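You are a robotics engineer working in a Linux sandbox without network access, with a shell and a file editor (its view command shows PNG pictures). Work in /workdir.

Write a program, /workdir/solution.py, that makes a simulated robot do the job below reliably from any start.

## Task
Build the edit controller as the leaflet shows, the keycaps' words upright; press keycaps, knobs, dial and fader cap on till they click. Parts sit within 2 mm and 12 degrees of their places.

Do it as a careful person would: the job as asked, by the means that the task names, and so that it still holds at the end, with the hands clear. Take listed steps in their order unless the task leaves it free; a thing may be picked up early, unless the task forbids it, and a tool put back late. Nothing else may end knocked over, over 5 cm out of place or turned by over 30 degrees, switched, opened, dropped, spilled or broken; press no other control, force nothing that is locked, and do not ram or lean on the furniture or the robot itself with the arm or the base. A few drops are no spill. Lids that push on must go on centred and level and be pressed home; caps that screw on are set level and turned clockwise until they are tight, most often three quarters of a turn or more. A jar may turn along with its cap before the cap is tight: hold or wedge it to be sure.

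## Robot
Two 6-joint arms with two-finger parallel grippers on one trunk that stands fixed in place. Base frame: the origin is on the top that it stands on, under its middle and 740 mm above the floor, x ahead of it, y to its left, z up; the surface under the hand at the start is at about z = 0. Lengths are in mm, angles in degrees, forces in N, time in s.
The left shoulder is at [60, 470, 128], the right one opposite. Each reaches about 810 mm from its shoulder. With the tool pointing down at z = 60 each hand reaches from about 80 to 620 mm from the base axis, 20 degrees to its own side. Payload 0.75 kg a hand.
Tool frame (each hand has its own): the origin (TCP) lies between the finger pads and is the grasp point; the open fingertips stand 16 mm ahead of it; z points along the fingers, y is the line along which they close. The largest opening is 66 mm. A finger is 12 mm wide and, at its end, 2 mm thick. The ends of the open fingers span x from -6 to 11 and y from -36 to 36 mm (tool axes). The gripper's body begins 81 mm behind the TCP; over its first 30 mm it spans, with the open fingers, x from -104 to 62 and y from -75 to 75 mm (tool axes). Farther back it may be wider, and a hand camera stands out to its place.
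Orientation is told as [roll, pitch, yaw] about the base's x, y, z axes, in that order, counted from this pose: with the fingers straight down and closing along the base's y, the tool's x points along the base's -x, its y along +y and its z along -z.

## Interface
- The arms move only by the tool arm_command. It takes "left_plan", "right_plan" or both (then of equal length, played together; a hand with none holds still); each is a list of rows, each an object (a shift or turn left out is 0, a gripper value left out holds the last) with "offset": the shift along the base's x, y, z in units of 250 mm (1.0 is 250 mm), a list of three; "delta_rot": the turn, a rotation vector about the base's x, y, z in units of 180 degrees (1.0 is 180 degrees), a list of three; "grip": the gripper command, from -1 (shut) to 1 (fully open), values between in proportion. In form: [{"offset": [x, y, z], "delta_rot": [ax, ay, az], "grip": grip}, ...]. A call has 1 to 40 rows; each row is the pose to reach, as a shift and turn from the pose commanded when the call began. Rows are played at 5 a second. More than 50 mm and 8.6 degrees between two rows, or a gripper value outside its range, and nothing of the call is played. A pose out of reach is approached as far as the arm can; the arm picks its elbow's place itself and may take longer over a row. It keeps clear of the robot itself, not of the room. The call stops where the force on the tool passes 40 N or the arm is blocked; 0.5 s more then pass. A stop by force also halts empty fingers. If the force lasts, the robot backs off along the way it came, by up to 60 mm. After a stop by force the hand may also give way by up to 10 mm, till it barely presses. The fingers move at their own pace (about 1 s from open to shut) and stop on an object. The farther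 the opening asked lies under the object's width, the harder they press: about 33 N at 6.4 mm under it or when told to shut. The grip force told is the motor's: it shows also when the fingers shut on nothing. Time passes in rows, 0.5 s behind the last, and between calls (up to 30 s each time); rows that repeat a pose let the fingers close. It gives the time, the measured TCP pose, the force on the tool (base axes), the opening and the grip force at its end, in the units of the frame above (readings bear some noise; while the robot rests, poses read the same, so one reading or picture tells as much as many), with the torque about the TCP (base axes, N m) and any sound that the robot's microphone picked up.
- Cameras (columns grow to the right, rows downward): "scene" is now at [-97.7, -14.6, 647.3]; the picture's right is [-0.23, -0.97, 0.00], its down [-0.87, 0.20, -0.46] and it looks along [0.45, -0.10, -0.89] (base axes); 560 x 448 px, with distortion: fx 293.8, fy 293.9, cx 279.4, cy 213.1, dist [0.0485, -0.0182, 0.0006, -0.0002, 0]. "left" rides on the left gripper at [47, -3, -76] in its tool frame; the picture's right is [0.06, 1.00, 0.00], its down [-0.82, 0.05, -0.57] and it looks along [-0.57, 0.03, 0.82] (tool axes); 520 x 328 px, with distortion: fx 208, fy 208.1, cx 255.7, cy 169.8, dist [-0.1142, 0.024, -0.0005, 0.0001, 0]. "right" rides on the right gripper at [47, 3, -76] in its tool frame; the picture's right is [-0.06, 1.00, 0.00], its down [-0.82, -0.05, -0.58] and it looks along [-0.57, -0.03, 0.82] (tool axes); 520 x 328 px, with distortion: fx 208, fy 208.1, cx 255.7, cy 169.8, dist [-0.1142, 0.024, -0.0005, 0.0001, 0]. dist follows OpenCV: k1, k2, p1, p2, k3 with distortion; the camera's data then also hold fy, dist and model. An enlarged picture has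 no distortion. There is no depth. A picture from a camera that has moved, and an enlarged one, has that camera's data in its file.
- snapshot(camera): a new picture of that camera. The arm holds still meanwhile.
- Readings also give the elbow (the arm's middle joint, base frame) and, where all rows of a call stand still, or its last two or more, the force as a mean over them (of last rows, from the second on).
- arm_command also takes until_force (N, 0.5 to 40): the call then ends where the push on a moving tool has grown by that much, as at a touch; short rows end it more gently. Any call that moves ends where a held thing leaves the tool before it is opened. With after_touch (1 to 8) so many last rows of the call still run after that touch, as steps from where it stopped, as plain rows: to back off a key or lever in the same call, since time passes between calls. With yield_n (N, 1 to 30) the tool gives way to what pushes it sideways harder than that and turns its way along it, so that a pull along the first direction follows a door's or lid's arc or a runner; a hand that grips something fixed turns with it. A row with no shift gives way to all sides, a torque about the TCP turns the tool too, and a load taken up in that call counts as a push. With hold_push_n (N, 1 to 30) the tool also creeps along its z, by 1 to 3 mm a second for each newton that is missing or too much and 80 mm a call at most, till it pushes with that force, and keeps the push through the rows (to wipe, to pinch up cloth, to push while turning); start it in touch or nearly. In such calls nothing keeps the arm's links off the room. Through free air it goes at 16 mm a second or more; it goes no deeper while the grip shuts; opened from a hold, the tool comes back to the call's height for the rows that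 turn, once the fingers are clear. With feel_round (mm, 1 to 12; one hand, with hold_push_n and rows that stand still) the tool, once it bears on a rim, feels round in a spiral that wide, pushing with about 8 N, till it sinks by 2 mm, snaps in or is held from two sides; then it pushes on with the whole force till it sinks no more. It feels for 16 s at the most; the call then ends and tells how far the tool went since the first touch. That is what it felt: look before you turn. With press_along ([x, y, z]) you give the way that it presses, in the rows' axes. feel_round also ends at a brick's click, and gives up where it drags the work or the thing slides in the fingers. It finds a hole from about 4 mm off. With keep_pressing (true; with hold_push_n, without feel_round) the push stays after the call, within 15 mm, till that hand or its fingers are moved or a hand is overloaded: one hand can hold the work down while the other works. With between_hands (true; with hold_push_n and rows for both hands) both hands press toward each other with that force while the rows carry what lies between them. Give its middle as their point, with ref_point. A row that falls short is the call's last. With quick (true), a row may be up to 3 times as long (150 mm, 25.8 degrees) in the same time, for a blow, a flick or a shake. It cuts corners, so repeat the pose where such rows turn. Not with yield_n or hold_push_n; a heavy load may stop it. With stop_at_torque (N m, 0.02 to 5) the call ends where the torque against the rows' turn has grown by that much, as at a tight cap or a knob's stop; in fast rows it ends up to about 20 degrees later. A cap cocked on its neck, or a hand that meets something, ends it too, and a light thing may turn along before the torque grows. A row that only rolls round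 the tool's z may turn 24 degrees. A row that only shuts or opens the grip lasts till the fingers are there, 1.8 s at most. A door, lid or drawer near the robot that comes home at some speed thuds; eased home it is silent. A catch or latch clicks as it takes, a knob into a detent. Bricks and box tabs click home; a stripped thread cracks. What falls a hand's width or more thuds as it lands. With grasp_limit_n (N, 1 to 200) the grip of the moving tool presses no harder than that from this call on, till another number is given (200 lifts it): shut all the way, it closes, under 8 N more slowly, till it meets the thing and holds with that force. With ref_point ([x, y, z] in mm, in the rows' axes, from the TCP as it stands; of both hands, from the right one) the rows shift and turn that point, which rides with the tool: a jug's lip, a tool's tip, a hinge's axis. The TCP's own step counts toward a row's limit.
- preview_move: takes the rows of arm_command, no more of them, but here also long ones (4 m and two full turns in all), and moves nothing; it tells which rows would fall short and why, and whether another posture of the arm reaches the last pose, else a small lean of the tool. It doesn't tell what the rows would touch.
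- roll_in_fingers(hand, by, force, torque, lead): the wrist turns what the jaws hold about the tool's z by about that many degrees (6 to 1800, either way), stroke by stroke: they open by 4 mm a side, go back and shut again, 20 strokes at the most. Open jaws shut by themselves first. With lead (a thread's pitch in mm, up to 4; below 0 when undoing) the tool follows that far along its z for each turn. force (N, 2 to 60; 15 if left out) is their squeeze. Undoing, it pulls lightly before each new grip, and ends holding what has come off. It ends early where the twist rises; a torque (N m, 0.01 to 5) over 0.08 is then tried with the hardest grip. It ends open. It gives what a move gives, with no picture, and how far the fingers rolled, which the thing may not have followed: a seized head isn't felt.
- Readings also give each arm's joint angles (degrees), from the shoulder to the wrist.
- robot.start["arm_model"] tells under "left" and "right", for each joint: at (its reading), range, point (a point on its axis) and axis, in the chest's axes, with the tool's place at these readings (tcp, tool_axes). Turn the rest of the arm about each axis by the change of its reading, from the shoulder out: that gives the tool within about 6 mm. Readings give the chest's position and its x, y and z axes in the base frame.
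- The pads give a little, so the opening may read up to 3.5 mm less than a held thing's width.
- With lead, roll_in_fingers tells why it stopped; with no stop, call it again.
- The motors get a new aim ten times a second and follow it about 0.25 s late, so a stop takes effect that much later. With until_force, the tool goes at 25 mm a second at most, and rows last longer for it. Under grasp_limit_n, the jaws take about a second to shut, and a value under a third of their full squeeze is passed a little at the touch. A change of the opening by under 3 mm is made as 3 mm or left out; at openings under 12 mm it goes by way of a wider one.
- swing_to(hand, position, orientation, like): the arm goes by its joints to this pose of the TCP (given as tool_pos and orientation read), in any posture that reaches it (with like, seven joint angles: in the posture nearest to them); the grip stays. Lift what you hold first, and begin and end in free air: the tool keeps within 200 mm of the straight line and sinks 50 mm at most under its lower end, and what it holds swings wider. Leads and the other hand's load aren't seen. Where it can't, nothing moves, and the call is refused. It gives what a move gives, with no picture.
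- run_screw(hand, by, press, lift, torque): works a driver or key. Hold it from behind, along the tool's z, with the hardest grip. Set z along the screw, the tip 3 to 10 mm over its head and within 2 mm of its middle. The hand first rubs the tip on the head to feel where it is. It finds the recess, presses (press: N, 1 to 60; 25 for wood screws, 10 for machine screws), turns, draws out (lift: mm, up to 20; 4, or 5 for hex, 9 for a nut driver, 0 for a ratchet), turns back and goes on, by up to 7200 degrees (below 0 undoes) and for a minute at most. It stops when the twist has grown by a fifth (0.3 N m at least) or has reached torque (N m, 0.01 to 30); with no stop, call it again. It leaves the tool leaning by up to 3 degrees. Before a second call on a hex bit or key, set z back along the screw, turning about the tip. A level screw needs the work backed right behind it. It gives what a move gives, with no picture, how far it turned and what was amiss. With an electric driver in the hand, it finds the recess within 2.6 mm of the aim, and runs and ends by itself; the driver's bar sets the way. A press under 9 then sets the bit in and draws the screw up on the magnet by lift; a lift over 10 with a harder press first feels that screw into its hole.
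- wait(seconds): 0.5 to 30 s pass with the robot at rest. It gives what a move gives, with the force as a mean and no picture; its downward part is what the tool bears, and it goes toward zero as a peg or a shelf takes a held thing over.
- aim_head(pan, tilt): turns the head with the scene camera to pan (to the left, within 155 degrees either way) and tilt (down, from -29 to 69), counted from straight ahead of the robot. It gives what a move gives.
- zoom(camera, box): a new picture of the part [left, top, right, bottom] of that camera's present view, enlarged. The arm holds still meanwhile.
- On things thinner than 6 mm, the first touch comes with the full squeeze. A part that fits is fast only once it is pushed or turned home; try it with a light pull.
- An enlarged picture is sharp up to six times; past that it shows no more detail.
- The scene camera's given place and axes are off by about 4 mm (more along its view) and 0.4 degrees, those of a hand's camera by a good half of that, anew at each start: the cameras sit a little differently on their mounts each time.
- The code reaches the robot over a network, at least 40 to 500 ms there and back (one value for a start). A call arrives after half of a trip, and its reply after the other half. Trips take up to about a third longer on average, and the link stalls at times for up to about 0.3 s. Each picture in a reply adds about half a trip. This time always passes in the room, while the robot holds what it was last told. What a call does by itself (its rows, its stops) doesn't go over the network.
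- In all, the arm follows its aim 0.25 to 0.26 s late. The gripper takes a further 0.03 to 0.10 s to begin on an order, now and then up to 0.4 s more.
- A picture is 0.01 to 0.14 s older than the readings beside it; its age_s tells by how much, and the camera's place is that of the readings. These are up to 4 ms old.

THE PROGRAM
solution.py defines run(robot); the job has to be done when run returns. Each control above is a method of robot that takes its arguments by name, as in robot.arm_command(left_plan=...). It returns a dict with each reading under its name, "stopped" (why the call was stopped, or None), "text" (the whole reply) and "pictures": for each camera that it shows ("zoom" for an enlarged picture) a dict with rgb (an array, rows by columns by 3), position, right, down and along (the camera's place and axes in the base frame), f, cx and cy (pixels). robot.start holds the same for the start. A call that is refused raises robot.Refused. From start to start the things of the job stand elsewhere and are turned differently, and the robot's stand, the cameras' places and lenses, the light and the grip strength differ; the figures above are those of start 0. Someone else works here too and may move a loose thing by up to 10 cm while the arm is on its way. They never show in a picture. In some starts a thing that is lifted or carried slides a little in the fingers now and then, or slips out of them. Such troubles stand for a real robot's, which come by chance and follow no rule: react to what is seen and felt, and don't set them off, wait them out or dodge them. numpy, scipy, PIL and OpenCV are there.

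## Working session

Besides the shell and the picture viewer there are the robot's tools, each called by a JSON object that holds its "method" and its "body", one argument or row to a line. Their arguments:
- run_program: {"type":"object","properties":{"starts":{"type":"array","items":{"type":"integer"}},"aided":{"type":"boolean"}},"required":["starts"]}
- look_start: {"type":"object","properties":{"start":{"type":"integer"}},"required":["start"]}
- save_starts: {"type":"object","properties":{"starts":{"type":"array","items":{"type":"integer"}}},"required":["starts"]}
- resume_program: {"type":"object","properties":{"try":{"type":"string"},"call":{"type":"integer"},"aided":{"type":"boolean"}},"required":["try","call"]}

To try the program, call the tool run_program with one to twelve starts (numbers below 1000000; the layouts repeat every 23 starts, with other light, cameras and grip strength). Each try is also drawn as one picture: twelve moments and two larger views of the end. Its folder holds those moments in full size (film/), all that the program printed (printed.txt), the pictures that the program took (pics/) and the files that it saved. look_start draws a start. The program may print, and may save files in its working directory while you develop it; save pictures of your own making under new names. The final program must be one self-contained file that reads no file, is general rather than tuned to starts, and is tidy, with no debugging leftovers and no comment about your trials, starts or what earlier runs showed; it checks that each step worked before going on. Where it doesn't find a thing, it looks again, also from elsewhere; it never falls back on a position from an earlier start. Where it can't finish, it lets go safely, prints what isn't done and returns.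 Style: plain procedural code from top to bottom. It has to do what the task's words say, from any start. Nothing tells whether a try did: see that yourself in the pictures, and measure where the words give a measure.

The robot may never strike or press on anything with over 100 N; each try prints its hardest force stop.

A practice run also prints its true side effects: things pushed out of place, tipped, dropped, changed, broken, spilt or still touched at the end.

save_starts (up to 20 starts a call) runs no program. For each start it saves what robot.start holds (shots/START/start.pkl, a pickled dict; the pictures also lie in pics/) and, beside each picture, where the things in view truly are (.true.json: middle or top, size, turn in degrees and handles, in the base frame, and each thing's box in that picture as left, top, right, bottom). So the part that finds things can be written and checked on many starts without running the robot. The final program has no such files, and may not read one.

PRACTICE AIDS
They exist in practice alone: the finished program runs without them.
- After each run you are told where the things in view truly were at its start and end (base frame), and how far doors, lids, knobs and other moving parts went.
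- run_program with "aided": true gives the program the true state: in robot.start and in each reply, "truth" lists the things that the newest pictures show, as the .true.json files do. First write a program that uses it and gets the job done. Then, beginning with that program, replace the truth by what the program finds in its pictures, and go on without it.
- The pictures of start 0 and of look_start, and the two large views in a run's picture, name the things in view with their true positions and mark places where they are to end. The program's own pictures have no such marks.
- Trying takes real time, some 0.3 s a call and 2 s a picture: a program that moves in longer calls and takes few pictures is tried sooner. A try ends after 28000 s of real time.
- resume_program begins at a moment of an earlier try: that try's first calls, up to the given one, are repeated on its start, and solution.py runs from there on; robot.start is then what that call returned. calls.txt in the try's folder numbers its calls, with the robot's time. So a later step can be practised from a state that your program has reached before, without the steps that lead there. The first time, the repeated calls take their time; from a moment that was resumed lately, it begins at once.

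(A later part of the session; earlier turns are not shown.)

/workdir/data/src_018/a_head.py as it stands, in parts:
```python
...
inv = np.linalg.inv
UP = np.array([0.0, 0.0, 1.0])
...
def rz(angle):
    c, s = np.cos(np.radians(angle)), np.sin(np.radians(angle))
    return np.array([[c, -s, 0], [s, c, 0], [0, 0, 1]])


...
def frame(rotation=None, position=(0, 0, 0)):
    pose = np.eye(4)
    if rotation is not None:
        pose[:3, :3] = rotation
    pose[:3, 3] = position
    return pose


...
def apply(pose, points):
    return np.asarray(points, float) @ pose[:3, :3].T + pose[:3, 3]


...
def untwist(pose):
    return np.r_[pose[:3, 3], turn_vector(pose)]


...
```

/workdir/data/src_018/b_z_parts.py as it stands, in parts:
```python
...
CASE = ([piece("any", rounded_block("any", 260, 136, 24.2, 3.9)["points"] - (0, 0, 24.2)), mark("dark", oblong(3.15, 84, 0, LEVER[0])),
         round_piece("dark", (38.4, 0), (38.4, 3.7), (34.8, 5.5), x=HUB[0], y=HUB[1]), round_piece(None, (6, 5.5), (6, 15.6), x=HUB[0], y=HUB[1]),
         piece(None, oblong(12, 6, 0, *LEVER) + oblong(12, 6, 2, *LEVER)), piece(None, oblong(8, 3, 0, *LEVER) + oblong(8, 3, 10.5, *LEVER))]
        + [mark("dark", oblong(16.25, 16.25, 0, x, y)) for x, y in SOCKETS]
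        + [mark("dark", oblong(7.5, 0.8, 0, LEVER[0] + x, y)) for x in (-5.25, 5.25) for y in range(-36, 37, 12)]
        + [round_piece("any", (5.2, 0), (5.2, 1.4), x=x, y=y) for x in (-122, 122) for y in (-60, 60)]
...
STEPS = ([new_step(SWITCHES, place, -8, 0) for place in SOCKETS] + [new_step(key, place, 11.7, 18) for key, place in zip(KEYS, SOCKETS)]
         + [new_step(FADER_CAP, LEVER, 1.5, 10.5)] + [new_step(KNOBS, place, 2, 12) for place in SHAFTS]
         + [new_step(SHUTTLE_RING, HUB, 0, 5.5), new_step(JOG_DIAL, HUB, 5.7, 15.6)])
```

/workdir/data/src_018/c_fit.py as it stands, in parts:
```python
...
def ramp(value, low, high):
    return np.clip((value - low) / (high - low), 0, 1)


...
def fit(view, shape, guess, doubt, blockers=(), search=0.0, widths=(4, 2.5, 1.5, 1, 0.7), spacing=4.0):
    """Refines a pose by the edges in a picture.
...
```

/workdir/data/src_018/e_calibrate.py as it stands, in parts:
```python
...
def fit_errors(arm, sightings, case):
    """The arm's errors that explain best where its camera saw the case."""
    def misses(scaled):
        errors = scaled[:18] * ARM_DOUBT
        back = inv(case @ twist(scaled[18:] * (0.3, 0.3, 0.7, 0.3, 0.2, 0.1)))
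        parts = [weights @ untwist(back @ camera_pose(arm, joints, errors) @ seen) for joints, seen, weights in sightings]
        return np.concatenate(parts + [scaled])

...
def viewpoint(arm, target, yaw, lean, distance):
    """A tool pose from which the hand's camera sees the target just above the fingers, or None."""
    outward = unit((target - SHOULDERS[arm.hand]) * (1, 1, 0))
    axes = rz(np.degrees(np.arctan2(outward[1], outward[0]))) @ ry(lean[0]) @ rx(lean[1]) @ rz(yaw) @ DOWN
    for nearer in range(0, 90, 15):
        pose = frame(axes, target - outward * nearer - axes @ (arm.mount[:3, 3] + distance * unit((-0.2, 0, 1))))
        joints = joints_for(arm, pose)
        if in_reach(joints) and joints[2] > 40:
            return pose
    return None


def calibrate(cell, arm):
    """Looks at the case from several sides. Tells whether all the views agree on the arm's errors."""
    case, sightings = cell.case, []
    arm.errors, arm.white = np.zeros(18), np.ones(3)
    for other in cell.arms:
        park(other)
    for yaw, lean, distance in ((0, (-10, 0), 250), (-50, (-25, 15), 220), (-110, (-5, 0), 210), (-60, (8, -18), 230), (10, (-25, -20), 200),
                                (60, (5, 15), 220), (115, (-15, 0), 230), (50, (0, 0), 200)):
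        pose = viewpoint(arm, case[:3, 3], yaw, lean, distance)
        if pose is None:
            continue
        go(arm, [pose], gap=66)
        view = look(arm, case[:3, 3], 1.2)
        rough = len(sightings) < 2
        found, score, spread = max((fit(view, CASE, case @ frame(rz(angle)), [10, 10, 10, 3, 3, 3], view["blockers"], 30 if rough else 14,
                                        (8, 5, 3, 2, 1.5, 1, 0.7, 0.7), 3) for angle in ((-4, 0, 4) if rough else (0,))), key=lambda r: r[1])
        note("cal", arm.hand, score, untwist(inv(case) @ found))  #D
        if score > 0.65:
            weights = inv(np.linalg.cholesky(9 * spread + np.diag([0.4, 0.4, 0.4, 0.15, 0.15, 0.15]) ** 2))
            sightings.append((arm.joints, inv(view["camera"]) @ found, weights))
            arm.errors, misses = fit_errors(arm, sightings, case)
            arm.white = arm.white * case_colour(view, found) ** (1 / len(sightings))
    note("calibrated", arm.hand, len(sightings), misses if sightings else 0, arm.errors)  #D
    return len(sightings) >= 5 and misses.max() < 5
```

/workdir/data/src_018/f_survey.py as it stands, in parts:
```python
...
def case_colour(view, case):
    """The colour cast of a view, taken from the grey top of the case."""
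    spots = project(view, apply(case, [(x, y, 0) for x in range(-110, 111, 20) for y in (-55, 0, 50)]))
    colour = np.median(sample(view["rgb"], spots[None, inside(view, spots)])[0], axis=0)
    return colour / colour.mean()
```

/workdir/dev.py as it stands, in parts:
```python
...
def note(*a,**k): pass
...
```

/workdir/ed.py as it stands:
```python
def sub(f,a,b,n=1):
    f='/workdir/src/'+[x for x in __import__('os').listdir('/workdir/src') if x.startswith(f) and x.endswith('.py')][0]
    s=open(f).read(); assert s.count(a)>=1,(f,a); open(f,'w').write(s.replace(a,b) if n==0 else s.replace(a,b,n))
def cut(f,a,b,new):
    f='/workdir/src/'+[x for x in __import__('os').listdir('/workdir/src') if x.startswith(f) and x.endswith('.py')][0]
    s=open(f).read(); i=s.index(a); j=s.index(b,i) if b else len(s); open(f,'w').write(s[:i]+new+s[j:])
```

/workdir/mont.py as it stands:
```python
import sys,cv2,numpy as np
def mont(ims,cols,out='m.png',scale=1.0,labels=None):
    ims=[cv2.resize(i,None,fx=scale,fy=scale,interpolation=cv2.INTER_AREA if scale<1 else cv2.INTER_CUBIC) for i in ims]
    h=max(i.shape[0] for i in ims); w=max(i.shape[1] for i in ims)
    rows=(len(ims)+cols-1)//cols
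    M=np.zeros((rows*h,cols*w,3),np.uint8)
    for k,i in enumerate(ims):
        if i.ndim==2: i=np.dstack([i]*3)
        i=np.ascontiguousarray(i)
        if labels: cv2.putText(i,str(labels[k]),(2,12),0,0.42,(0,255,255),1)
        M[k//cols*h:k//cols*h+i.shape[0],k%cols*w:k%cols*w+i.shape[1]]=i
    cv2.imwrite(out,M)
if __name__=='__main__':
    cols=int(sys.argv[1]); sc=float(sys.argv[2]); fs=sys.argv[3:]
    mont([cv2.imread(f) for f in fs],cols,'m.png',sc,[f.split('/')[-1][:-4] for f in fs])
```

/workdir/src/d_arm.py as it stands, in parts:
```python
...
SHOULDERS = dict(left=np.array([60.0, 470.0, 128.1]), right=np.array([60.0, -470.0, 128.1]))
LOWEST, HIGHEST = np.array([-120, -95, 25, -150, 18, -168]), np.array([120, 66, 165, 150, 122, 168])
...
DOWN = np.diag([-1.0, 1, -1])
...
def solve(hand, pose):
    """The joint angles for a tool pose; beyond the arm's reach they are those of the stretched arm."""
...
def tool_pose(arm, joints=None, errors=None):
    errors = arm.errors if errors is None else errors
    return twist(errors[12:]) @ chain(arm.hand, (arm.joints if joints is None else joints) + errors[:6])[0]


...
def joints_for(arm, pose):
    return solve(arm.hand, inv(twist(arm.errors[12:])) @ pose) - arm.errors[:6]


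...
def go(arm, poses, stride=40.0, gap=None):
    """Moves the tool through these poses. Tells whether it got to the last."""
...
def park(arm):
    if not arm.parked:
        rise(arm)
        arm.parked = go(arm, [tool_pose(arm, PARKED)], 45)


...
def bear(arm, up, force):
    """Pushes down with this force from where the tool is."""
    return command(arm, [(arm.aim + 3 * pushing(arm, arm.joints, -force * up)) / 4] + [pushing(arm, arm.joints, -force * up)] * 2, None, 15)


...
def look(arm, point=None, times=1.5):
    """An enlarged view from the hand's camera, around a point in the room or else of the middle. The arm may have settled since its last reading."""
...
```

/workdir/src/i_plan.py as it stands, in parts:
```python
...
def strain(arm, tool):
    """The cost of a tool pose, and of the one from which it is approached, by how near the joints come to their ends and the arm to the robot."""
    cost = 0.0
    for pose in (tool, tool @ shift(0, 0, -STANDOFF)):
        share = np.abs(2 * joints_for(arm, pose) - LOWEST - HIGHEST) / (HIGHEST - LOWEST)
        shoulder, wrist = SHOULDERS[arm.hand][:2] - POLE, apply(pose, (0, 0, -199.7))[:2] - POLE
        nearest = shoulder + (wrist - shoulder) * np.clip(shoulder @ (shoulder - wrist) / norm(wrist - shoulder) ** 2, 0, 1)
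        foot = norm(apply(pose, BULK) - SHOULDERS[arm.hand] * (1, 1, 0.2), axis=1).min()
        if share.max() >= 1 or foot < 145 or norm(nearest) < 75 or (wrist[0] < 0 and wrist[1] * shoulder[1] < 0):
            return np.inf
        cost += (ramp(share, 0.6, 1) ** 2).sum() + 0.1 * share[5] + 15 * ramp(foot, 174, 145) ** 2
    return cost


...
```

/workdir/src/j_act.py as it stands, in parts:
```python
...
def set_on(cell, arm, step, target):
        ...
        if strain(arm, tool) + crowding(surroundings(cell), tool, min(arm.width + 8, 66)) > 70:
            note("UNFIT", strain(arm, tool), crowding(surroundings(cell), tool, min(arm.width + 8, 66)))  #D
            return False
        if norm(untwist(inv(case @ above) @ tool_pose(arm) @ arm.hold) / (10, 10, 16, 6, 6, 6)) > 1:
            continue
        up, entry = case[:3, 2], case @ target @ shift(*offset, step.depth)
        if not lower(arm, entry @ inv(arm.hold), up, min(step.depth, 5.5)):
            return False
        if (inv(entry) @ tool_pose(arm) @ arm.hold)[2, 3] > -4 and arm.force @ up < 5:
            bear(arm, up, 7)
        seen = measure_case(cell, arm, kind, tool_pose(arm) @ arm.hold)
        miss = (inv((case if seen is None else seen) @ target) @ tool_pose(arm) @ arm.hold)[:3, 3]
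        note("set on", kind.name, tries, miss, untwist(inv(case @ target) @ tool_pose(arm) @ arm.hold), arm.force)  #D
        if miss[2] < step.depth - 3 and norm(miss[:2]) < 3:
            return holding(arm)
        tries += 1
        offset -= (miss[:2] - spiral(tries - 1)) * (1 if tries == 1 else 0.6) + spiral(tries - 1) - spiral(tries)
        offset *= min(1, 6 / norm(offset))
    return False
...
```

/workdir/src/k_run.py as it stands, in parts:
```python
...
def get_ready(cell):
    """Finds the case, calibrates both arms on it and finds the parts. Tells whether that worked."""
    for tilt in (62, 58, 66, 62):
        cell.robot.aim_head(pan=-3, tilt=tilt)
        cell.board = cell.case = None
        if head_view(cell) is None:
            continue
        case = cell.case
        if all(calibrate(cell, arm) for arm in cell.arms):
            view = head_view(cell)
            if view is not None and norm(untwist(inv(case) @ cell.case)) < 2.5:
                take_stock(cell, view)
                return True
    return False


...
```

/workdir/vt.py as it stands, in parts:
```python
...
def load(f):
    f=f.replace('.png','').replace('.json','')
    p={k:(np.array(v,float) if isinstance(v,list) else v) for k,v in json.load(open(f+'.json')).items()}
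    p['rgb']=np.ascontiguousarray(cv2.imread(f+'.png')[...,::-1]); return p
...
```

```bash
cd /workdir; cat v.py t_hold.py t_h2.py t_mock.py sm.sh lg.sh ed.py t_miss.py; ls data data/r20 data/r20/2; nproc
```

```text
# v.py RUN START tag call[,call..]  -> m.png with overlays
from dev import *
import os
def entries(run,s): return pickle.load(open(f'/workdir/data/r{run}/{s}/log.pkl','rb'))
def vw(run,s,e):
    v=dict(e['view']); d=f'/workdir/data/r{run}/{s}/pics/'
    cs=[int(l.split()[0]) for l in open(d+'../calls.txt') if l.split()[-1] in('zoom','snapshot')]
    fs=sorted(glob.glob(d+'*.png'),key=lambda f:int(os.path.basename(f).split('_')[0]))[3:]
    f=fs[cs.index(v['call'])]
    rgb=cv2.imread(f)[...,::-1]
    w=v['white']
    v['rgb']=np.minimum(cv2.GaussianBlur(np.asarray(rgb,np.float32),(0,0),0.7)/np.float32(w),np.float32(255/max(w))); v['blockers']=[]
    return v
KN={k.name:k for k in KINDS}
if __name__=='__main__':
    run,s=sys.argv[1:3]; ims=[]
    calls=[int(c) for c in sys.argv[3].split(',')]
    for e in entries(run,s):
        if e['call'] in calls and 'view' in e and e['tag'] in('after','see','hold','case'):
            v=vw(run,s,e); sh=CASE if e['tag']=='case' else KN[e['args'][0]].shape
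            ims.append(overlay(v,[(sh,e['guess'])])); ims.append(overlay(v,[(sh,e['pose'])]))
    cv2.imwrite('m.png',np.vstack([np.hstack(ims[i:i+2]) for i in range(0,len(ims),2)]))
def head(run,s,e):
    d=f'/workdir/data/r{run}/{s}/pics/'
    cs=[int(l.split()[0]) for l in open(d+'../calls.txt') if l.split()[-1] in('zoom','snapshot')]
    kinds=[l.split()[-1] for l in open(d+'../calls.txt') if l.split()[-1] in('zoom','snapshot')]
    fs=sorted(glob.glob(d+'*.png'),key=lambda f:int(os.path.basename(f).split('_')[0]))[3:]
    j=cs.index(e['call']); i=j
    while kinds[i]!='snapshot': i-=1
    tiles=[]
    for f in fs[i+1:j+1]:
        p=json.load(open(f[:-3]+'json')); p['rgb']=cv2.imread(f)[...,::-1]; tiles.append(p)
    pic=stitched(tiles); v=as_view(pic,e['view']['camera']); return as_view(pic,e['view']['camera'],case_colour(v,e['pose']))
from v import *
import dev
# replays measure_hold on logged pictures, each from the logged guess
def replay(run,s,e):
    v=vw(run,s,e); k=KN[e['args'][0]]
    arm=Record(held=Record(kind=k),hold=e['guess'],gap=e['gap'])
    dev.look=lambda *a:dict(v); dev.tool_pose=lambda a:np.eye(4)
    got=[]; dev.note=lambda t,*a,**kw:got.append((a,kw)) if t=='hold' else 0
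    measure_hold(arm); return got[0][0][1],got[0][1]['pose']
import dev
G=measure_hold.__globals__
if __name__=='__main__':
  import collections; St=collections.defaultdict(list)
  for run,ss in((20,(3,37,9,5,18,20,15,7)),(18,(4,10,19))):
    for s in ss:
      out=[]; last=None
      for e in entries(run,s):
        if e['tag']=='hold':
            first=np.abs(np.abs(e['guess'][1,:3]).max()-1)<1e-4 or not KN[e['args'][0]].sides and last!=e['args'][0]
            if not first and e['call']%3: continue
            if not first: e=dict(e,guess=prev)
            sc,p=replay(run,s,e); k=KN[e['args'][0]]; prev=p; last=e['args'][0]
            ax=p[1,:3]; skew=np.degrees(np.arccos(np.abs(ax).max())) if k.sides else np.degrees(np.arcsin(abs(p[1,2])))
            St[k.name.split()[-1]].append((sc,skew))
            if skew>1.5 or sc<.55: out.append(f"{e['call']}{k.name[:3]} {sc:.2f}/{skew:.1f}")
      print(run,s,*out[:9],len(out),flush=True)
  for k,a in St.items(): a=np.array(a); print(k,len(a),np.percentile(a[:,0],[0,10,50]),np.percentile(a[:,1],[50,90,100]))
from v import *
def hyp(run,s,call,gain,guess=None):
    e=[e for e in entries(run,s) if e['tag']=='hold' and e['call']==call][0]
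    v=vw(run,s,e); k=KN[e['args'][0]]; hold=e['guess']; bl=[(fingers(e['gap']),np.eye(4))]
    v['rgb']=np.minimum(v['rgb']*gain,255).astype(np.float32)
    sight=apply(hold,k.middle)-v['camera'][:3,3]; scale=v['f']/norm(sight); R=[]
    for reach,depths,tilts in ((0,(0,),(0,)),(4,(-3,0,3),(-5,0,5)),(9,(-7,0,7),(-30,-20,-10,0,10,20,30))):
        r=[]
        for d,t in itertools.product(depths,tilts):
            g=moved(shift(*PINCH)@frame(ry(t))@shift(*-PINCH)@hold,d*unit(sight))
            sp=about_middle(g,k,np.diag(np.square([2,1,2,0.05,3,0.05])))
            p,sc,_=fit(v,k.shape,g,sp,bl,reach,np.array([.7,.45,.3,.2,.2])*scale,.9*scale)
            r.append((sc,untwist(shift(*-PINCH)@p@inv(hold)@shift(*PINCH))))
        b=max(r,key=lambda x:x[0]); print('  ',reach,round(b[0],2),b[1].round(1))
    print('  p90',np.percentile(v['rgb'].mean(-1),90))
for a in ((20,37,200),(20,37,137),(20,3,111),(20,3,255),(20,7,268)):
    for g in (1,1.8): print(a,g); hyp(*a,g)
# kinematic mock with random faults: only finds crashes
import dev,traceback,collections
from dev import *
S=pickle.load(open('data/scene.pkl','rb')); PARTS=pickle.load(open('data/parts.pkl','rb'))
class Mock:
    class Refused(Exception): pass
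    def __init__(s,n):
        s.start=pickle.load(open(f'shots/{n}/start.pkl','rb')); s.r=dict(s.start); s.cmd={}; s.n=0; s.shut={}
        for h in SHOULDERS:
            ro,p,y=s.r[h+'_orientation']; s.cmd[h]=chain(h,solve(h,frame(rz(y)@ry(p)@rx(ro)@DOWN,s.r[h+'_tool_pos']))-SAG)[0]
    def rep(s,h,stop=None):
        T=chain(h,solve(h,s.cmd[h])+SAG)[0]; s.r=dict(s.r,stopped=stop,heard='snap' if rng.random()<.15 else None)
        s.r[h+'_tool_pos']=T[:3,3]; s.r[h+'_orientation']=Rotation.from_matrix(T[:3,:3]@DOWN).as_euler('xyz',degrees=True); return s.r
    def arm_command(s,**k):
        s.n+=1; (key,rows),=k.items(); h=key[:-5]; a=T0=s.cmd[h]; assert 0<len(rows)<=40
        for r in rows:
            b=frame(turn(np.array(r['delta_rot'])*180)@T0[:3,:3],T0[:3,3]+250*np.array(r['offset']))
            assert np.isfinite(b).all() and norm((a-b)[:3,3])<50 and norm(turn_vector(inv(a)@b))<8.6; a=b
            if 'grip' in r:
                arm=[x for x in CELL[0].arms if x.hand==h][0]; g=(r['grip']+1)*33
                s.r[h+'_finger_gap']=g if g>0 else arm.width-1 if rng.random()>P else 0
        if s.r[h+'_finger_gap']<40 and rng.random()<P/15: s.r[h+'_finger_gap']=0
        s.cmd[h]=a
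        if rng.random()<P/15: s.cmd[h]=chain(h,solve(h,a)+SAG)[0]; return s.rep(h,'force')
        return s.rep(h)
    def swing_to(s,hand,position,orientation):
        ro,p,y=orientation; s.cmd[hand]=frame(rz(y)@ry(p)@rx(ro)@DOWN,position); return s.rep(hand)
    def aim_head(s,**k): return s.r
    def zoom(s,camera,box):
        a=[x for x in CELL[0].arms if x.hand==camera][0]; T=chain(camera,a.joints)[0]@inv(a.camera_to_tool)
        return dict(pictures=dict(zoom=dict(s.start['pictures'][camera],f=400,position=T[:3,3],right=T[:3,0],down=T[:3,1],along=T[:3,2])))
def ffit(view,shape,guess,*a,**k): return guess@twist(rng.normal(0,.3,6)),(.9 if rng.random()>P*2 else .3),np.eye(6)*.01
def fparts(cell,view,kinds):
    for k,pose in PARTS[N]:
        k=KINDS[k]
        if k in kinds and missing(cell,k)>0 and rng.random()>P and not any(norm((p.pose-pose)[:3,3])<15 for p in cell.parts):
            if rng.random()<P/3: pose=cell.case@shift(rng.uniform(-100,0),rng.uniform(-50,50),0)
            cell.parts.append(Record(kind=k,pose=pose,known=rng.random()>.2,looks=[],seen_close=False))
def fview(cell):
    CELL[:]=[cell]
    for arm in cell.arms: park(arm)
    cell.board,cell.case=S[N][1],S[N][2]; return None if rng.random()<P else as_view(cell.robot.start['pictures']['scene'])
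dev.fit,dev.find_parts,dev.head_view=ffit,fparts,fview
dev.calibrate=lambda c,a:True; dev.read_faces=lambda v,k,p:(p,rng.random()>P,.8); dev.locate=lambda *a:(None,0); dev.leads=lambda *a:[]
dev.watched=lambda r:r; dev.heard=lambda a:''; dev.wide_picture=lambda r:0
C=collections.Counter(); dev.note=lambda t,*a,**k:C.update([t]); CELL=[]
_plan=dev.plan
def tplan(cell,parts,step,few):
    t=time.time(); m=_plan(cell,parts,step,few)
    if time.time()-t>3: print('slow plan',round(time.time()-t),parts[0].kind.name,len(parts),middle(parts[0]),parts[0].pose[2,2],apply(inv(cell.case),middle(parts[0])),untwist(cell.case),STEPS.index(step),m and m.cost,flush=True)
    return m
dev.plan=tplan
for seed in range(int(sys.argv[1]),int(sys.argv[2])):
    rng=np.random.default_rng(seed); N=list(PARTS)[seed%len(PARTS)]; P=(0,.03,.08)[seed%3]; t0=time.time(); C.clear()
    try: run(Mock(N))
    except Exception: traceback.print_exc(limit=-3)
    print(seed,N,P,round(time.time()-t0),{k:v for k,v in C.items() if k.isupper() and k!='CREEP' or k=='search'},flush=True)
#!/bin/bash
# sm.sh RUN starts... : trouble summary
r=$1; shift
for s in "$@"; do f=data/r$r/$s/log.txt; echo "== $s"; grep -E "TROUBLE|MISSED|DROPPED|SHORT|s STOP (left|right)|EMPTY|UNFIT|PUT ASIDE|CLICK|search|LOOK AT|REFUSED|CRASH" $f | sed -E 's/\["(left|right) joints allow[^"]*",? ?/[/; s/ +/ /g' | cut -c1-120 | head -14 | tr '\n' ';'; echo -n " tries: "; grep "set on" $f | sed -E 's/.*set on ([a-zA-Z ]+) ([0-9]+) .*/\2/' | tr -d '\n'; echo -n " | hold "; grep " hold " $f | sed -E 's/.* hold [a-zA-Z ]+ ([0-9.]+) .*/\1/' | sort -n | head -3 | tr '\n' ' '; echo -n "| case "; grep " case " $f | awk '{print $4}' | sort -n | head -3 | tr '\n' ' '; echo -n "| see ";  grep " see " $f | sed -E 's/.* see [a-zA-Z ]+ ([0-9.]+) .*/\1/'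 | sort -n | head -3 | tr '\n' ' '; echo -n "| after ";  grep " after " $f | sed -E 's/.* after [a-zA-Z ]+ ([0-9.]+) .*/\1/' | sort -n | head -2 | tr '\n' ' '; echo -n "| cal "; grep calibrated $f | awk '{print $5}' | tr '\n' ' '; echo -n "| clicks "; grep -c SOUND $f; done
#!/bin/bash
# lg.sh run start from to [drop-regex]
awk -v a=$3 -v b=$4 '$1>=a && $1<=b' data/r$1/$2/log.txt | grep -v " cal \| part ${5:+\|$5}" | sed -E 's/\["(left|right) joints allow[^"]*",? ?/[/; s/\[\]$//; s/-0\. /0 /g; s/0\. /0 /g; s/ +/ /g' | cut -c1-150
def sub(f,a,b,n=1):
    f='/workdir/src/'+[x for x in __import__('os').listdir('/workdir/src') if x.startswith(f) and x.endswith('.py')][0]
    s=open(f).read(); assert s.count(a)>=1,(f,a); open(f,'w').write(s.replace(a,b) if n==0 else s.replace(a,b,n))
def cut(f,a,b,new):
    f='/workdir/src/'+[x for x in __import__('os').listdir('/workdir/src') if x.startswith(f) and x.endswith('.py')][0]
    s=open(f).read(); i=s.index(a); j=s.index(b,i) if b else len(s); open(f,'w').write(s[:i]+new+s[j:])
from v import *
import re
run=sys.argv[1]
for s in sys.argv[2:]:
    L=open(f'data/r{run}/{s}/log.txt').read().split('\n'); E=[e for e in entries(run,s) if e['tag']=='after']; hand=None; out={}
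    for l in L:
        m=re.search(r'MOVE .* (left|right) ',l)
        if m: hand=m.group(1)
        m=re.search(r'^(\d+) .*set on ([a-zA-Z ]+) 0 \[(.*?)\] \[(.*?)\]',l)
        if m:
            e=next((e for e in E if e['call']>int(m.group(1))),None)
            if e is None: continue
            G=e['guess']; a=np.array(m.group(3).split(),float)
            r=unit((G[:3,3]-SHOULDERS[hand])*(1,1,0)); w=G[:3,:2]@a[:2]
            out.setdefault(hand,[]).append(f"{m.group(2)[:2]}{norm((G[:3,3]-SHOULDERS[hand])[:2]):.0f}({w@r:.1f},{w@np.cross(UP,r):.1f})")
    for h in out: print(s,h,' '.join(out[h]))
data:
armcal.pkl
close0
fing
hand1
parts.pkl
prev19a.pkl
prev19b.pkl
r14
r18
r20
s0
s10
s14
s15
s16
s18
s21
s3
s7
s8
scene.pkl
solution_018.py
solution_020.py
src_018

data/r20:
15
17
18
2
20
23
3
31
37
5
7
9

data/r20/2:
calls.txt
film
film.png
log.pkl
log.txt
pics
printed.txt
solution.py
2
```

```bash
cd /workdir; cut -c1-200 data/r20/23/log.txt | head -50; grep -h " cal " data/r20/*/log.txt | awk '{print $5}' | sort -n | awk '{a[NR]=$1} END{for(i=1;i<=20;i++)printf a[i]" "; print "..", a[int(NR/2)], NR}'; grep -h calibrated data/r20/*/log.txt data/r18/*/log.txt | cut -c1-80
```

```text
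20 9s survey 0.94 [269. -51.8 43.1  0.1  0.1 -89.9] [284.2 -51.2 15.  0.  0.  -0. ]
22 19s CREEP [-0.1 -1.7 0.5]
22 19s cal left 0.95 [-6.8 16.2 -4.8 2.3 2. -0.6]
24 22s cal left 0.93 [1.2 -0.2 0.8 0.1 -0.5 -0. ]
26 25s CREEP [-1.5 -0.3 0.2]
26 25s cal left 0.96 [-2.4 -0.4 0.2 0.5 0.6 0. ]
28 29s cal left 0.92 [0.2 -0.8 -0.7 0.1 0.1 -0.1]
30 32s cal left 0.94 [-0.3 0.6 -0.1 0.1 -0. -0. ]
32 35s cal left 0.93 [-0.3 -0.2 -0.2 -0.4 -0.1 -0. ]
34 38s cal left 0.95 [-0.3 0.2 -0.2 -0.1 0.  0. ]
34 38s calibrated left 7 [0.5 0.7 0.8 0.4 0.3 0.6 0.5] [0.6 0. -0.2 -3.3 -0.9 -0.1 0.1 -0.4 -1.  0.  0.  0. -4.5 2.2 2.4 0.1 -0.1 0.3]
37 44s CREEP [-0.8 0.9 0.4]
37 44s cal right 0.93 [1.5 6.3 1.8 0.6 -0.6 -3. ]
39 47s cal right 0.91 [0.3 1.5 1.1 0.  0. -0.3]
41 50s CREEP [1.1 -0.7 0.3]
41 50s cal right 0.93 [-3.7 0.4 0.4 -0.1 0.2 0.1]
43 52s cal right 0.94 [-0.7 -0.7 0.6 0.1 -0.2 -0.1]
45 55s CREEP [-1.4 -0.3 -0.5]
45 55s cal right 0.66 [-3.8  7.1 -12.2  4.7  0.9  0.3]
47 59s CREEP [-1.8 -0.7 0.6]
47 59s cal right 0.91 [1.3 -1.1 -1.2 -0.1 -0.5 -0.1]
49 62s CREEP [-0.9 -3.1 -0.1]
49 62s cal right 0.94 [0.9 -0.7 0.9 0.3 0.  0.1]
51 64s CREEP [-1.5 -0.7 -0.1]
51 64s cal right 0.93 [0.1 -0.6 0.1 0.7 -0.3 -0.1]
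51 64s calibrated right 8 [1.2 3.5 1.3 2.1 8.9 1.5 1.8 1.1] [0.4 0.2 0.2 0.5 -0.4 -2.5 -0.9 -0.2 2.9 -0.1 0.1 0. -2.2 -4.2 4.2 0.2 0.1 0. ]
66 70s survey 0.95 [268.3 -51.9 43.  0.2  0.1 -89.9] [283.4 -51.4 15.  0.  0.  0. ]
68 79s CREEP [-0.4 -1.1 0.6]
68 79s cal left 0.94 [-6.8 17.1 -4.6 2.2 2. -0.6]
70 82s CREEP [-1. -0.2 -0.6]
70 82s cal left 0.93 [1.3 -0.2 0.8 0. -0.6 -0. ]
72 86s CREEP [-1.4 -0.4 0.2]
72 86s cal left 0.96 [-2.5 -0.4 0.2 0.5 0.7 0. ]
74 90s cal left 0.93 [0.1 -1.1 -1.  0.1 0.1 -0.2]
76 93s cal left 0.94 [-0.1 0.7 -0. -0. -0.1 -0.1]
78 96s cal left 0.93 [0.2 -0.2 -0.1 -0.4 -0.2 -0.1]
80 99s cal left 0.95 [-0.2 0.1 -0. -0.1 -0.  0. ]
80 99s calibrated left 7 [0.5 0.7 0.5 0.5 0.4 0.5 0.3] [0.6 0.1 -0.2 -3.3 -0.9 -0.1 0.1 -0.4 -1.  0.  0.1 0. -5.4 2.  2.7 0.1 -0.1 0.4]
83 105s CREEP [-1.1 0.7 0.5]
83 105s cal right 0.92 [1.6 6.9 1.4 0.6 -0.7 -3. ]
85 108s cal right 0.91 [0.2 1.7 1.6 -0.1 0. -0.3]
87 110s CREEP [0.9 -1.3 0.3]
87 110s cal right 0.93 [-3.5 0.9 0.5 -0.2 0.1 0.1]
89 113s cal right 0.94 [-0.8 -0.8 0.7 0.2 -0.2 -0. ]
91 116s CREEP [-1.3 -0.4 -0.2]
91 116s cal right 0.66 [-3.8  7.3 -12.1  4.8  1.  0.3]
93 120s CREEP [-2. -0.6 0.2]
93 120s cal right 0.91 [1. -0.8 -1.1 -0.1 -0.5 -0. ]
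95 122s CREEP [-1.2 -2.4 -0.6]
95 122s cal right 0.94 [0.5 -0.8 1.1 0.3 0.1 0.1]
0.62 0.65 0.66 0.66 0.85 0.85 0.85 0.86 0.87 0.88 0.89 0.89 0.89 0.89 0.90 0.90 0.90 0.90 0.90 0.90 .. 0.94 214
34 35s calibrated left 7 [0.4 0.6 0.5 1. 1. 0.9 0.5] [-0.6 -0.1 -0.3  3.  0.9 -1
51 60s calibrated right 8 [1. 0.8 0.8 0.8 0.5 0.7 1. 0.5] [0.7 0.3 0. -2. -1.9 -
36 48s calibrated left 8 [0.5 0.5 0.5 0.7 0.4 0.5 0.7 0.4] [0.3 -0.5 -0.4 -3.3 -
53 79s calibrated right 8 [0.5 0.8 0.7 0.5 0.5 1.4 0.8 0.9] [0.3 0.8 -0.3 -1.5 1
36 43s calibrated left 8 [0.5 0.6 0.6 0.5 0.5 1.1 0.5 0.5] [0.5 0.  0.2 -0.2 2.6
53 71s calibrated right 8 [0.4 0.5 0.4 0.9 0.6 0.7 0.5 0.3] [0.9 -0. -0. -3.4 -1
34 42s calibrated left 7 [0.5 0.5 0.4 0.8 0.6 0.5 0.3] [-0.6 0.3 -0.1 1.7 0.7 2.
51 71s calibrated right 8 [0.5 0.6 0.7 0.9 0.7 2.5 0.5 0.6] [0.2 -0.2 -0.4 1. -0
34 35s calibrated left 7 [0.8 0.6 0.4 0.4 0.5 0.4 0.5] [0.1 -0.5 0.2 0.6 0.5 4.2
51 60s calibrated right 8 [1.1 0.7 0.6 0.3 1. 1.1 0.7 0.5] [-0.4 0.4 0.2 0.2 0.6
34 38s calibrated left 7 [0.5 0.7 0.8 0.4 0.3 0.6 0.5] [0.6 0. -0.2 -3.3 -0.9 -0
51 64s calibrated right 8 [1.2 3.5 1.3 2.1 8.9 1.5 1.8 1.1] [0.4 0.2 0.2 0.5 -0.
80 99s calibrated left 7 [0.5 0.7 0.5 0.5 0.4 0.5 0.3] [0.6 0.1 -0.2 -3.3 -0.9 -
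97 126s calibrated right 8 [0.8 3.6 1.2 2.1 8.8 1.3 2. 1.2] [0.5 0.2 0.1 0.5 -0.
140 167s calibrated left 7 [0.4 0.7 0.7 0.7 0.5 0.7 0.2] [0.6 0. -0.1 -3.3 -0.9 
157 194s calibrated right 8 [0.9 3.5 1. 2.4 8.9 1.2 1.8 1.3] [0.4 0.2 0.2 0.5 -0
34 38s calibrated left 7 [0.4 0.9 0.6 0.8 0.5 0.7 0.5] [-0.1 0.1 0.1 0.2 -2.1 3.
51 64s calibrated right 8 [0.9 0.7 0.5 0.5 0.3 1.2 0.2 0.7] [-0.2 -0.3 -0.2 1.4 
34 40s calibrated left 7 [0.5 0.5 0.6 0.5 0.5 0.6 0.8] [-0.6  0.1 -0.6  1.2 -1.7
51 66s calibrated right 8 [0.4 0.4 0.8 0.7 0.7 2.4 1. 0.2] [0.  0.1 0.2 2.1 -2.3
36 35s calibrated left 8 [2.2 1.1 1.4 0.7 1.3 1.3 0.7 0.8] [0.4 -0. -0.2 -1.1 -0
53 60s calibrated right 8 [1.5 1.2 0.8 0.8 1.3 1.3 1.4 1.5] [-0.4 -0.2 -0.1 2.4 
34 36s calibrated left 7 [0.4 0.8 0.8 0.6 0.9 0.6 0.6] [-0.2 0.3 -0.4 0. -0.9 -1
51 61s calibrated right 7 [0.7 0.2 0.9 1. 1.1 0.4 0.8] [-0.  0.3 -0.2 2.3 -1.6 1
36 45s calibrated left 8 [0.5 0.6 1. 0.5 0.9 0.7 0.8 1. ] [-0.  0. -0.3 -0.9 -0.
53 75s calibrated right 8 [0.7 0.6 0.7 0.6 0.8 1.3 0.5 0.4] [-0.7 -0.1 0.1 4.4 -
34 44s calibrated left 7 [0.7 0.6 0.5 0.4 0.6 0.6 0.3] [0.8 -0.  0.1 -2.  0.1 -3
51 74s calibrated right 8 [0.3 1.2 0.8 0.7 0.3 0.4 0.4 0.4] [0.4 0.2 -0.1 -0.7 -
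34 36s calibrated left 7 [0.4 0.3 0.6 0.9 0.5 0.8 0.5] [1.1 -0. -0.2 -3.3 -0.8 0
51 62s calibrated right 8 [0.4 0.6 0.5 0.7 0.6 1.1 0.5 0.4] [-0.3 -0.3 0.  0.7 0
34 34s calibrated left 7 [0.4 0.3 0.5 0.6 0.3 0.6 0.5] [-0.3 0.2 -0.3 1. -0.5 -0
51 59s calibrated right 8 [0.5 0.8 0.7 0.5 0.7 1.2 0.5 0.6] [0.7 -0.3 0.5 -2.7 -
34 41s calibrated left 7 [0.6 1.1 0.9 0.6 0.9 1.1 1. ] [-0.1 -0.1 0.6 -0.3 -0.8 
51 70s calibrated right 8 [1.5 2. 1.8 2.6 7.1 2.3 1.8 2.6] [0.4  0.3  0.  0.5 -3
80 107s calibrated left 7 [2.4 1.1 2. 0.8 1.6 1.3 0.5] [0. -0.1 0.7 -0.4 -1. -3.
97 135s calibrated right 7 [1.9 2.1 1.4 1.6 2. 0.5 0.7] [0.8 -0.3  0.1  0.3 -3.5
36 48s calibrated left 8 [1.5 1.3 2.5 0.9 1.2 1.8 1.4 0.7] [-0.2 -0.3 0.7 -1.2 -
53 79s calibrated right 8 [1.1 2.3 1.4 1.2 1.5 1.2 1.2 1.1] [-0.4 -0.3 0.5 2.4 -
36 44s calibrated left 8 [2.2 0.9 0.4 1.4 1.1 2.1 1. 0.3] [-0.1 -0.1 0.3 3.6 2.8
53 72s calibrated right 8 [1.9 0.8 1.2 1.2 1. 1. 1.2 1.4] [-0.2 0.3 -0.1 1.9 -1.
36 35s calibrated left 8 [0.6 0.3 0.5 0.5 0.4 0.4 0.5 0.7] [-0.1 -0.3 -0.1 0.8 0
53 61s calibrated right 8 [0.4 0.4 0.5 0.9 0.7 0.9 0.7 0.5] [-0.3 -0.4 0.1 2.  1
36 38s calibrated left 6 [0.9 0.7 1.4 1.4 1.2 0.7] [-1.3  0.4  0.1  3.9 -2.6 -2.
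53 64s calibrated right 8 [1.4 0.7 1.4 0.6 1.2 0.7 1. 0.5] [-1.  0.1 -0.2 3.1 -2
34 41s calibrated left 7 [1.4 1. 0.6 0.9 1.6 0.7 0.8] [-0.3 -0.  0.  1. -2.2 -1.
51 70s calibrated right 8 [1.5 0.9 1. 1.3 1.1 2.4 0.9 0.9] [-0.6 0.2 0.2 2.1 -2.
```

```bash
cd /workdir; cp -r src data/src_020; cat > e3.py <<'EOF'
from ed import *
cut('e_','def calibrate(cell, arm):',None,'''def calibrate(cell, arm, turned):
    """Looks at the case from several sides. Tells whether enough of the views agree on the arm's errors."""
    case, sightings = cell.case, []
    arm.errors, arm.white = np.zeros(18), np.ones(3)
    for other in cell.arms:
        park(other)
    for yaw, lean, distance in ((0, (-10, 0), 250), (-50, (-25, 15), 220), (-110, (-5, 0), 210), (-60, (8, -18), 230), (10, (-25, -20), 200),
                                (60, (5, 15), 220), (115, (-15, 0), 230), (50, (0, 0), 200)):
        pose = viewpoint(arm, case[:3, 3], yaw + turned, lean, distance)
        if pose is None:
            continue
        go(arm, [pose], gap=66)
        view = look(arm, case[:3, 3], 1.2)
        guesses = [(case @ frame(rz(angle)), 30) for angle in (-4, 0, 4)] * (len(sightings) < 3) + [(case, 14), (case, 4)]
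        found, score, spread = max((fit(view, CASE, guess, [10, 10, 10, 3, 3, 3], view["blockers"], search, (8, 5, 3, 2, 1.5, 1, 0.7, 0.7), 3)
                                    for guess, search in guesses), key=lambda r: r[1])
        note("cal", arm.hand, score, untwist(inv(case) @ found))  #D
        if score > 0.7:
            weights = inv(np.linalg.cholesky(9 * spread + np.diag([0.4, 0.4, 0.4, 0.15, 0.15, 0.15]) ** 2))
            sightings.append((arm.joints, inv(view["camera"]) @ found, weights))
            arm.errors, misses = fit_errors(arm, sightings, case)
            arm.white = arm.white * case_colour(view, found) ** (1 / len(sightings))
    while len(sightings) > 5 and misses.max() > 3.5:
        del sightings[misses.argmax()]
        arm.errors, misses = fit_errors(arm, sightings, case)
    note("calibrated", arm.hand, len(sightings), misses if sightings else 0, arm.errors)  #D
    return len(sightings) >= 5 and misses.max() < 5


''')
sub('k_','for tilt in (62, 58, 66, 62):','for tilt, turned in ((62, 0), (58, 20), (66, -20), (62, 10)):')
sub('k_','calibrate(cell, arm) for','calibrate(cell, arm, turned) for')
sub('j_','''        if (inv(entry) @ tool_pose(arm) @ arm.hold)[2, 3] > -4 and arm.force @ up < 5:
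            bear(arm, up, 7)
''','''        for force in (7, 9, 11, 13):
            if (inv(entry) @ tool_pose(arm) @ arm.hold)[2, 3] > -4 and arm.force @ up < 5.5:
                bear(arm, up, force)
''')
sub('i_','''        share = np.abs(2 * joints_for(arm, pose) - LOWEST - HIGHEST) / (HIGHEST - LOWEST)
''','''        joints = joints_for(arm, pose)
        share = np.abs(2 * joints - LOWEST - HIGHEST) / (HIGHEST - LOWEST)
''')
EOF
python3 e3.py; sed -i 's/dev.calibrate=lambda c,a:True/dev.calibrate=lambda *a:True/' t_mock.py; tail -c 300 src/e_calibrate.py | cat -A | tail -5; head -3 src/f_survey.py | cat -A; ./sm.sh 20 7 15; ./sm.sh 18 19; cat dev.py
```

```text
        arm.errors, misses = fit_errors(arm, sightings, case)$
    note("calibrated", arm.hand, len(sightings), misses if sightings else 0, arm.errors)  #D$
    return len(sightings) >= 5 and misses.max() < 5$
$
$
# ---------------------------------------------------------------- the view from the head$
$
def wide_picture(robot):$
== 7
292 479s TROUBLE True; tries: 0101201012012010001000101001001 | hold 0.53 0.57 0.59 | case 0.71 0.71 0.72 | see 0.56 0.57 0.68 | after 0.58 0.62 | cal 8 8 | clicks 10
== 15
69 102s MISSED ;144 218s STOP left stopped in row 15 (left hand): the held thing left the tool; the commanded pose is now the measured o;144 218s SHORT left [0.2 -0.2 0.2 0. -0.1 0.1] [-63.3 34.2 66.7 -1. 77.6 -3.4] ['stopped in row 15 (left hand): the held;144 218s DROPPED switch [290.2 0.2 86.8];144 218s TROUBLE False;188 295s STOP left None [120.7 204.6 60.6] ["left hand out of reach, approached as far as the arm can: row 14 (row 14: t;188 295s SHORT left [-4.9 -0.1 -3.3 -7.8 8.2 3.7] [-91.9 -20.8 160.4 71. 22.9 80.9] ["left hand out of reach, approached;188 295s MISSED ; tries: 00001012010001010012010101012301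 | hold 0.54 0.54 0.56 | case 0.76 0.77 0.77 | see 0.15 0.20 0.58 | after 0.64 0.64 | cal 7 8 | clicks 10
== 19
211 347s MISSED ;236 395s UNFIT inf 0.89;236 395s TROUBLE True;256 437s UNFIT inf 0.92;256 437s PUT ASIDE switch 18;324 565s TROUBLE False; tries: 01201001010010101010000101000 | hold 0.53 0.56 0.57 | case 0.75 0.76 0.77 | see 0.03 0.65 0.68 | after 0.71 0.72 | cal 8 8 | clicks 10
import glob,json,pickle,sys,time
import numpy as np
np.set_printoptions(precision=2,suppress=True,linewidth=170)
CALLS=[0]
def note(*a,**k): pass
exec(compile(''.join(open(f).read() for f in sorted(glob.glob('/workdir/src/*.py'))),'all','exec'))
from vt import load,stitch
from mont import mont
def undist(p):
    if 'dist' not in p: return p
    K=np.array([[p['f'],0,p['cx']-.5],[0,p['fy'],p['cy']-.5],[0,0,1]]); k=1.3; h,w=p['rgb'].shape[:2]
    K2=np.array([[p['f']*k,0,w*k/2-.5],[0,p['f']*k,h*k/2-.5],[0,0,1]])
    m=cv2.initUndistortRectifyMap(K,p['dist'],None,K2,(int(w*k),int(h*k)),cv2.CV_32FC1)
    q={a:b for a,b in p.items() if a not in('dist','fy')}; q.update(rgb=cv2.remap(p['rgb'],*m,cv2.INTER_CUBIC),f=p['f']*k,cx=w*k/2,cy=h*k/2); return q
def overlay(view,items,scale=1,crop=None,blockers=(),spacing=4):
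    im=np.clip(view['rgb'],0,255).astype(np.uint8)[...,::-1]
    px=[project(view,apply(T,outline(view,sh,T,blockers,spacing)[0])) for sh,T in items]
    o=np.zeros(2,int)
    if crop:
        a=np.vstack(px); c=((a.min(0)+a.max(0))/2 if len(a) else project(view,items[0][1][:3,3])).astype(int); o=np.clip(c-crop//2,0,np.maximum(np.array(im.shape[1::-1])-crop,0)); im=im[o[1]:o[1]+crop,o[0]:o[0]+crop]
    im=cv2.resize(im,None,fx=scale,fy=scale,interpolation=cv2.INTER_CUBIC if scale>=1 else cv2.INTER_AREA)
    for p in px:
        for u in p: cv2.circle(im,tuple((((u-o+.5)*scale-.5)*16).round().astype(int).tolist()),14,(255,255,0),-1,cv2.LINE_AA,4)
    return im
def truth(s):
    seen={}
    for c in ('scene','left','right'):
        for t in json.load(open(f'/workdir/shots/{s%23}/pics/000_{c}.true.json'))['things']: seen[(t['name'],tuple(t['centre']))]=t
    return list(seen.values())
```

```bash
cd /workdir; ./lg.sh 20 7 272 310; echo; ./lg.sh 20 15 60 72;  ./lg.sh 20 15 182 190; echo; ./lg.sh 18 19 226 258
```

```text
272 442s CREEP [0.3 1.6 0 ]
272 442s case 0.78 [0.1 0.1 0.1 0.1 0 0.1]
272 442s set on IN keycap 0 [-1.6 0.6 2.5] [-1.6 0.5 2.7 0.3 -0.6 -0.3] [2.1 -3. 2.9]
277 449s CREEP [0.6 1.8 0.2]
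277 449s case 0.80 [0.1 -0.2 -0.1 -0.2 -0.1 0.1]
278 449s after IN keycap 0.77 [-0.3 -0.2 2.4 0.1 -0.1 0 ]
281 458s press 10 [-0.6 0.7 0.3] [1.6 -2.3 9.9] 
282 459s SOUND ['heard: snap'] ['heard']
282 459s press 14 [-0.7 0.5 -0.6] [0.2 -3.6 14.1] ['heard: snap']
284 463s MOVE MARK keycap right 4.87 [159.4 -192.2 36. ] 0.00 40.00 None
288 473s CREEP [-1.4 0.1 -0.7]
288 473s see MARK keycap 0.99 [-1.3 0.8 2.2 -0.1 0 0 ]
288 473s faces True 0.90 0.00
290 476s closed in [-0.2 -0.5 0 ] [0 1. 1.5]
291 478s shut 23.10 24.00
292 479s TROUBLE True
307 483s survey 0.94 [216.6 -0.3 43. -0.1 0 -89.3] [233. -2.6 15. 0 0 0.1]
307 483s still switch 0.77
307 483s still switch 0.81
307 483s still switch 0.68
307 483s still switch 0.74
307 483s still switch 0.76
309 497s CREEP [-1.6 0.6 0.4]
309 497s hold MARK keycap 0.97 [0.3 0.8 -1.2 0 -0.6 0 ]
309 497s faces True 0.85 0.00
310 497s case 0.80 [-0.8 -0.2 1.2 0.2 -0.1 0 ]

65 64s survey 0.96 [215.9 -70.9 40.5 2.8 -1. -149.9] [287. -56.6 15. 0 0 0.1]
65 64s MOVE switch left 1.54 [232.9 91.5 42.1] 0.00 34.00 None
67 97s see switch 0.20 [1. 11.6 0.5 -0.1 0.4 -0.9]
67 97s locate 2 0.74 [14.3 11.6 0.8 0.2 0.4 -0.4]
67 97s MOVE switch left 1.55 [240 108.6 42.9] 0.00 34.00 None
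69 102s CREEP [-0.8 0.9 -0.2]
69 102s see switch 0.15 [8.5 -6.6 0.4 -0.1 0 6.8]
69 102s locate 1 0.23 [7.5 -10.8 18.8 85.8 99.6 -19. ]
69 102s MISSED 
183 280s CREEP [-1. 0.7 0.3]
183 280s case 0.85 [0.5 -0.4 0.1 0 0.1 0 ]
184 280s after switch 0.86 [0.2 0.6 1.2 0.4 -0.2 -0.1]
184 280s inspect switch left 1.70
186 283s CREEP [-0.8 1.1 -0.2]
186 283s see switch 0.77 [0.8 0.9 -0.7 0.6 1.2 -1.4]
186 283s locate 2 0.71 [1.2 0.4 -1. 0.1 0.2 -0.2]
186 283s MOVE switch left 8.81 [136.6 189.2 18. ] 39.99 34.00 [115. 175. 0.]
188 295s STOP left None [120.7 204.6 60.6] ["left hand out of reach, approached as far as the arm can: row 14 (row 14: the arm would meet the robot's 
188 295s SHORT left [-4.9 -0.1 -3.3 -7.8 8.2 3.7] [-91.9 -20.8 160.4 71. 22.9 80.9] ["left hand out of reach, approached as far as the arm can: row 14
188 295s MISSED 

226 352s survey 0.95 [238.7 -34.4 43.3 0 -0.1 137.2] [292.4 -41.9 15. 0 0 0.6]
226 352s still switch 0.78
226 352s still switch 0.79
226 352s still switch 0.81
226 352s still switch 0.69
226 352s MOVE switch left 4.61 [270.6 211.6 42.1] 0.00 34.00 None
228 380s CREEP [-0.4 0.8 -1.5]
228 380s see switch 0.82 [-0.5 2.5 2.3 0 0 0.4]
230 384s closed in [0.4 0.1 0.4] [0.2 0.2 1.7]
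231 385s shut 16.80 18.00
235 395s CREEP [-0.2 0.2 -0.9]
235 395s hold switch 0.75 [-0.7 0.3 -0.4 0.2 -0.4 -0.2]
236 395s case 0.79 [-0.9 0.7 1. -0.1 -0.3 -0.3]
236 395s UNFIT inf 0.89
236 395s TROUBLE True
252 406s survey 0.95 [238.7 -34.4 43.3 0 -0.1 137.2] [292.4 -41.9 15. 0 0 0.6]
252 406s still switch 0.76
252 406s still switch 0.80
252 406s still switch 0.80
252 406s still switch 0.69
255 437s CREEP [-0.5 0 -0.8]
255 437s hold switch 0.76 [-0.1 0 0 0.1 -0.1 0 ]
256 437s CREEP [-0.5 0 -0.8]
256 437s case 0.79 [-0.8 0.5 1. -0.2 -0.2 -0.3]
256 437s UNFIT inf 0.92
256 437s PUT ASIDE switch 18
```

```bash
cd /workdir; cat > e3.py <<'EOF'
from ed import *
sub('i_','15 * ramp(foot, 174, 145) ** 2','20 * ramp(foot, 180, 145) ** 2 + 8 * ramp(joints[2], 36, 26)')
EOF
python3 e3.py; cat t_plan.py; cat > t_x.py <<'EOF'
from dev import *
S=pickle.load(open('data/scene.pkl','rb'))
print(list(S))
for n in S:
    case=S[n][2]; out=[]
    for st in STEPS[6:]:
        p=apply(case@st.seat,st.kind.grip+38*UP)
        out.append(max(solve(h,frame(rz(0)@DOWN,p+14*UP))[2] for h in SHOULDERS))
    print(n,np.round(min(out)),end='; ')
EOF
python3 t_x.py
```

```text
from bundle import *
P=pickle.load(open('data/parts.pkl','rb'))
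def mkarm(h): return Record(hand=h,errors=np.zeros(18))
for s,v,L,C in scene_views():
    if sys.argv[1:] and str(s) not in sys.argv[1:]: continue
    cell=Record(failures=[],board=L,case=C,done=[],arms=[mkarm('left'),mkarm('right')],parts=[Record(kind=KINDS[k],pose=read_faces(v,KINDS[k],p)[0]) for k,p in P[s]])
    out=[];t0=time.time();worst=0
    for step in STEPS:
        for n in range(5):
            t1=time.time(); m=plan(cell,[p for p in cell.parts if p.kind is step.kind],step,0); worst=max(worst,time.time()-t1)
            if m is None: out.append(step.kind.name[:4]+':NONE'); break
            tl=lambda T:round(np.degrees(np.arcsin(T[2,0])))
            if m.release is None:
                out.append(f"{step.kind.name[:4]}:{m.arm.hand[0]}{m.cost:.0f}"); cell.parts=[p for p in cell.parts if p is not m.part]; break
            out.append(f"({m.arm.hand[0]}{m.cost:.0f} {tl(m.tool)}>{tl(m.release@inv(m.hold))} @{m.rest[0,3]:.0f},{m.rest[1,3]:.0f})"); m.part.pose=m.rest
        cell.done.append(step)
    print(s,f'{time.time()-t0:.0f}s worst {worst:.0f}s',' '.join(out))
[0, 3, 7, 8, 10, 14, 15, 16, 18, 21]
0 59.0; 3 75.0; 7 75.0; 8 62.0; 10 62.0; 14 76.0; 15 60.0; 16 61.0; 18 59.0; 21 41.0; 
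```

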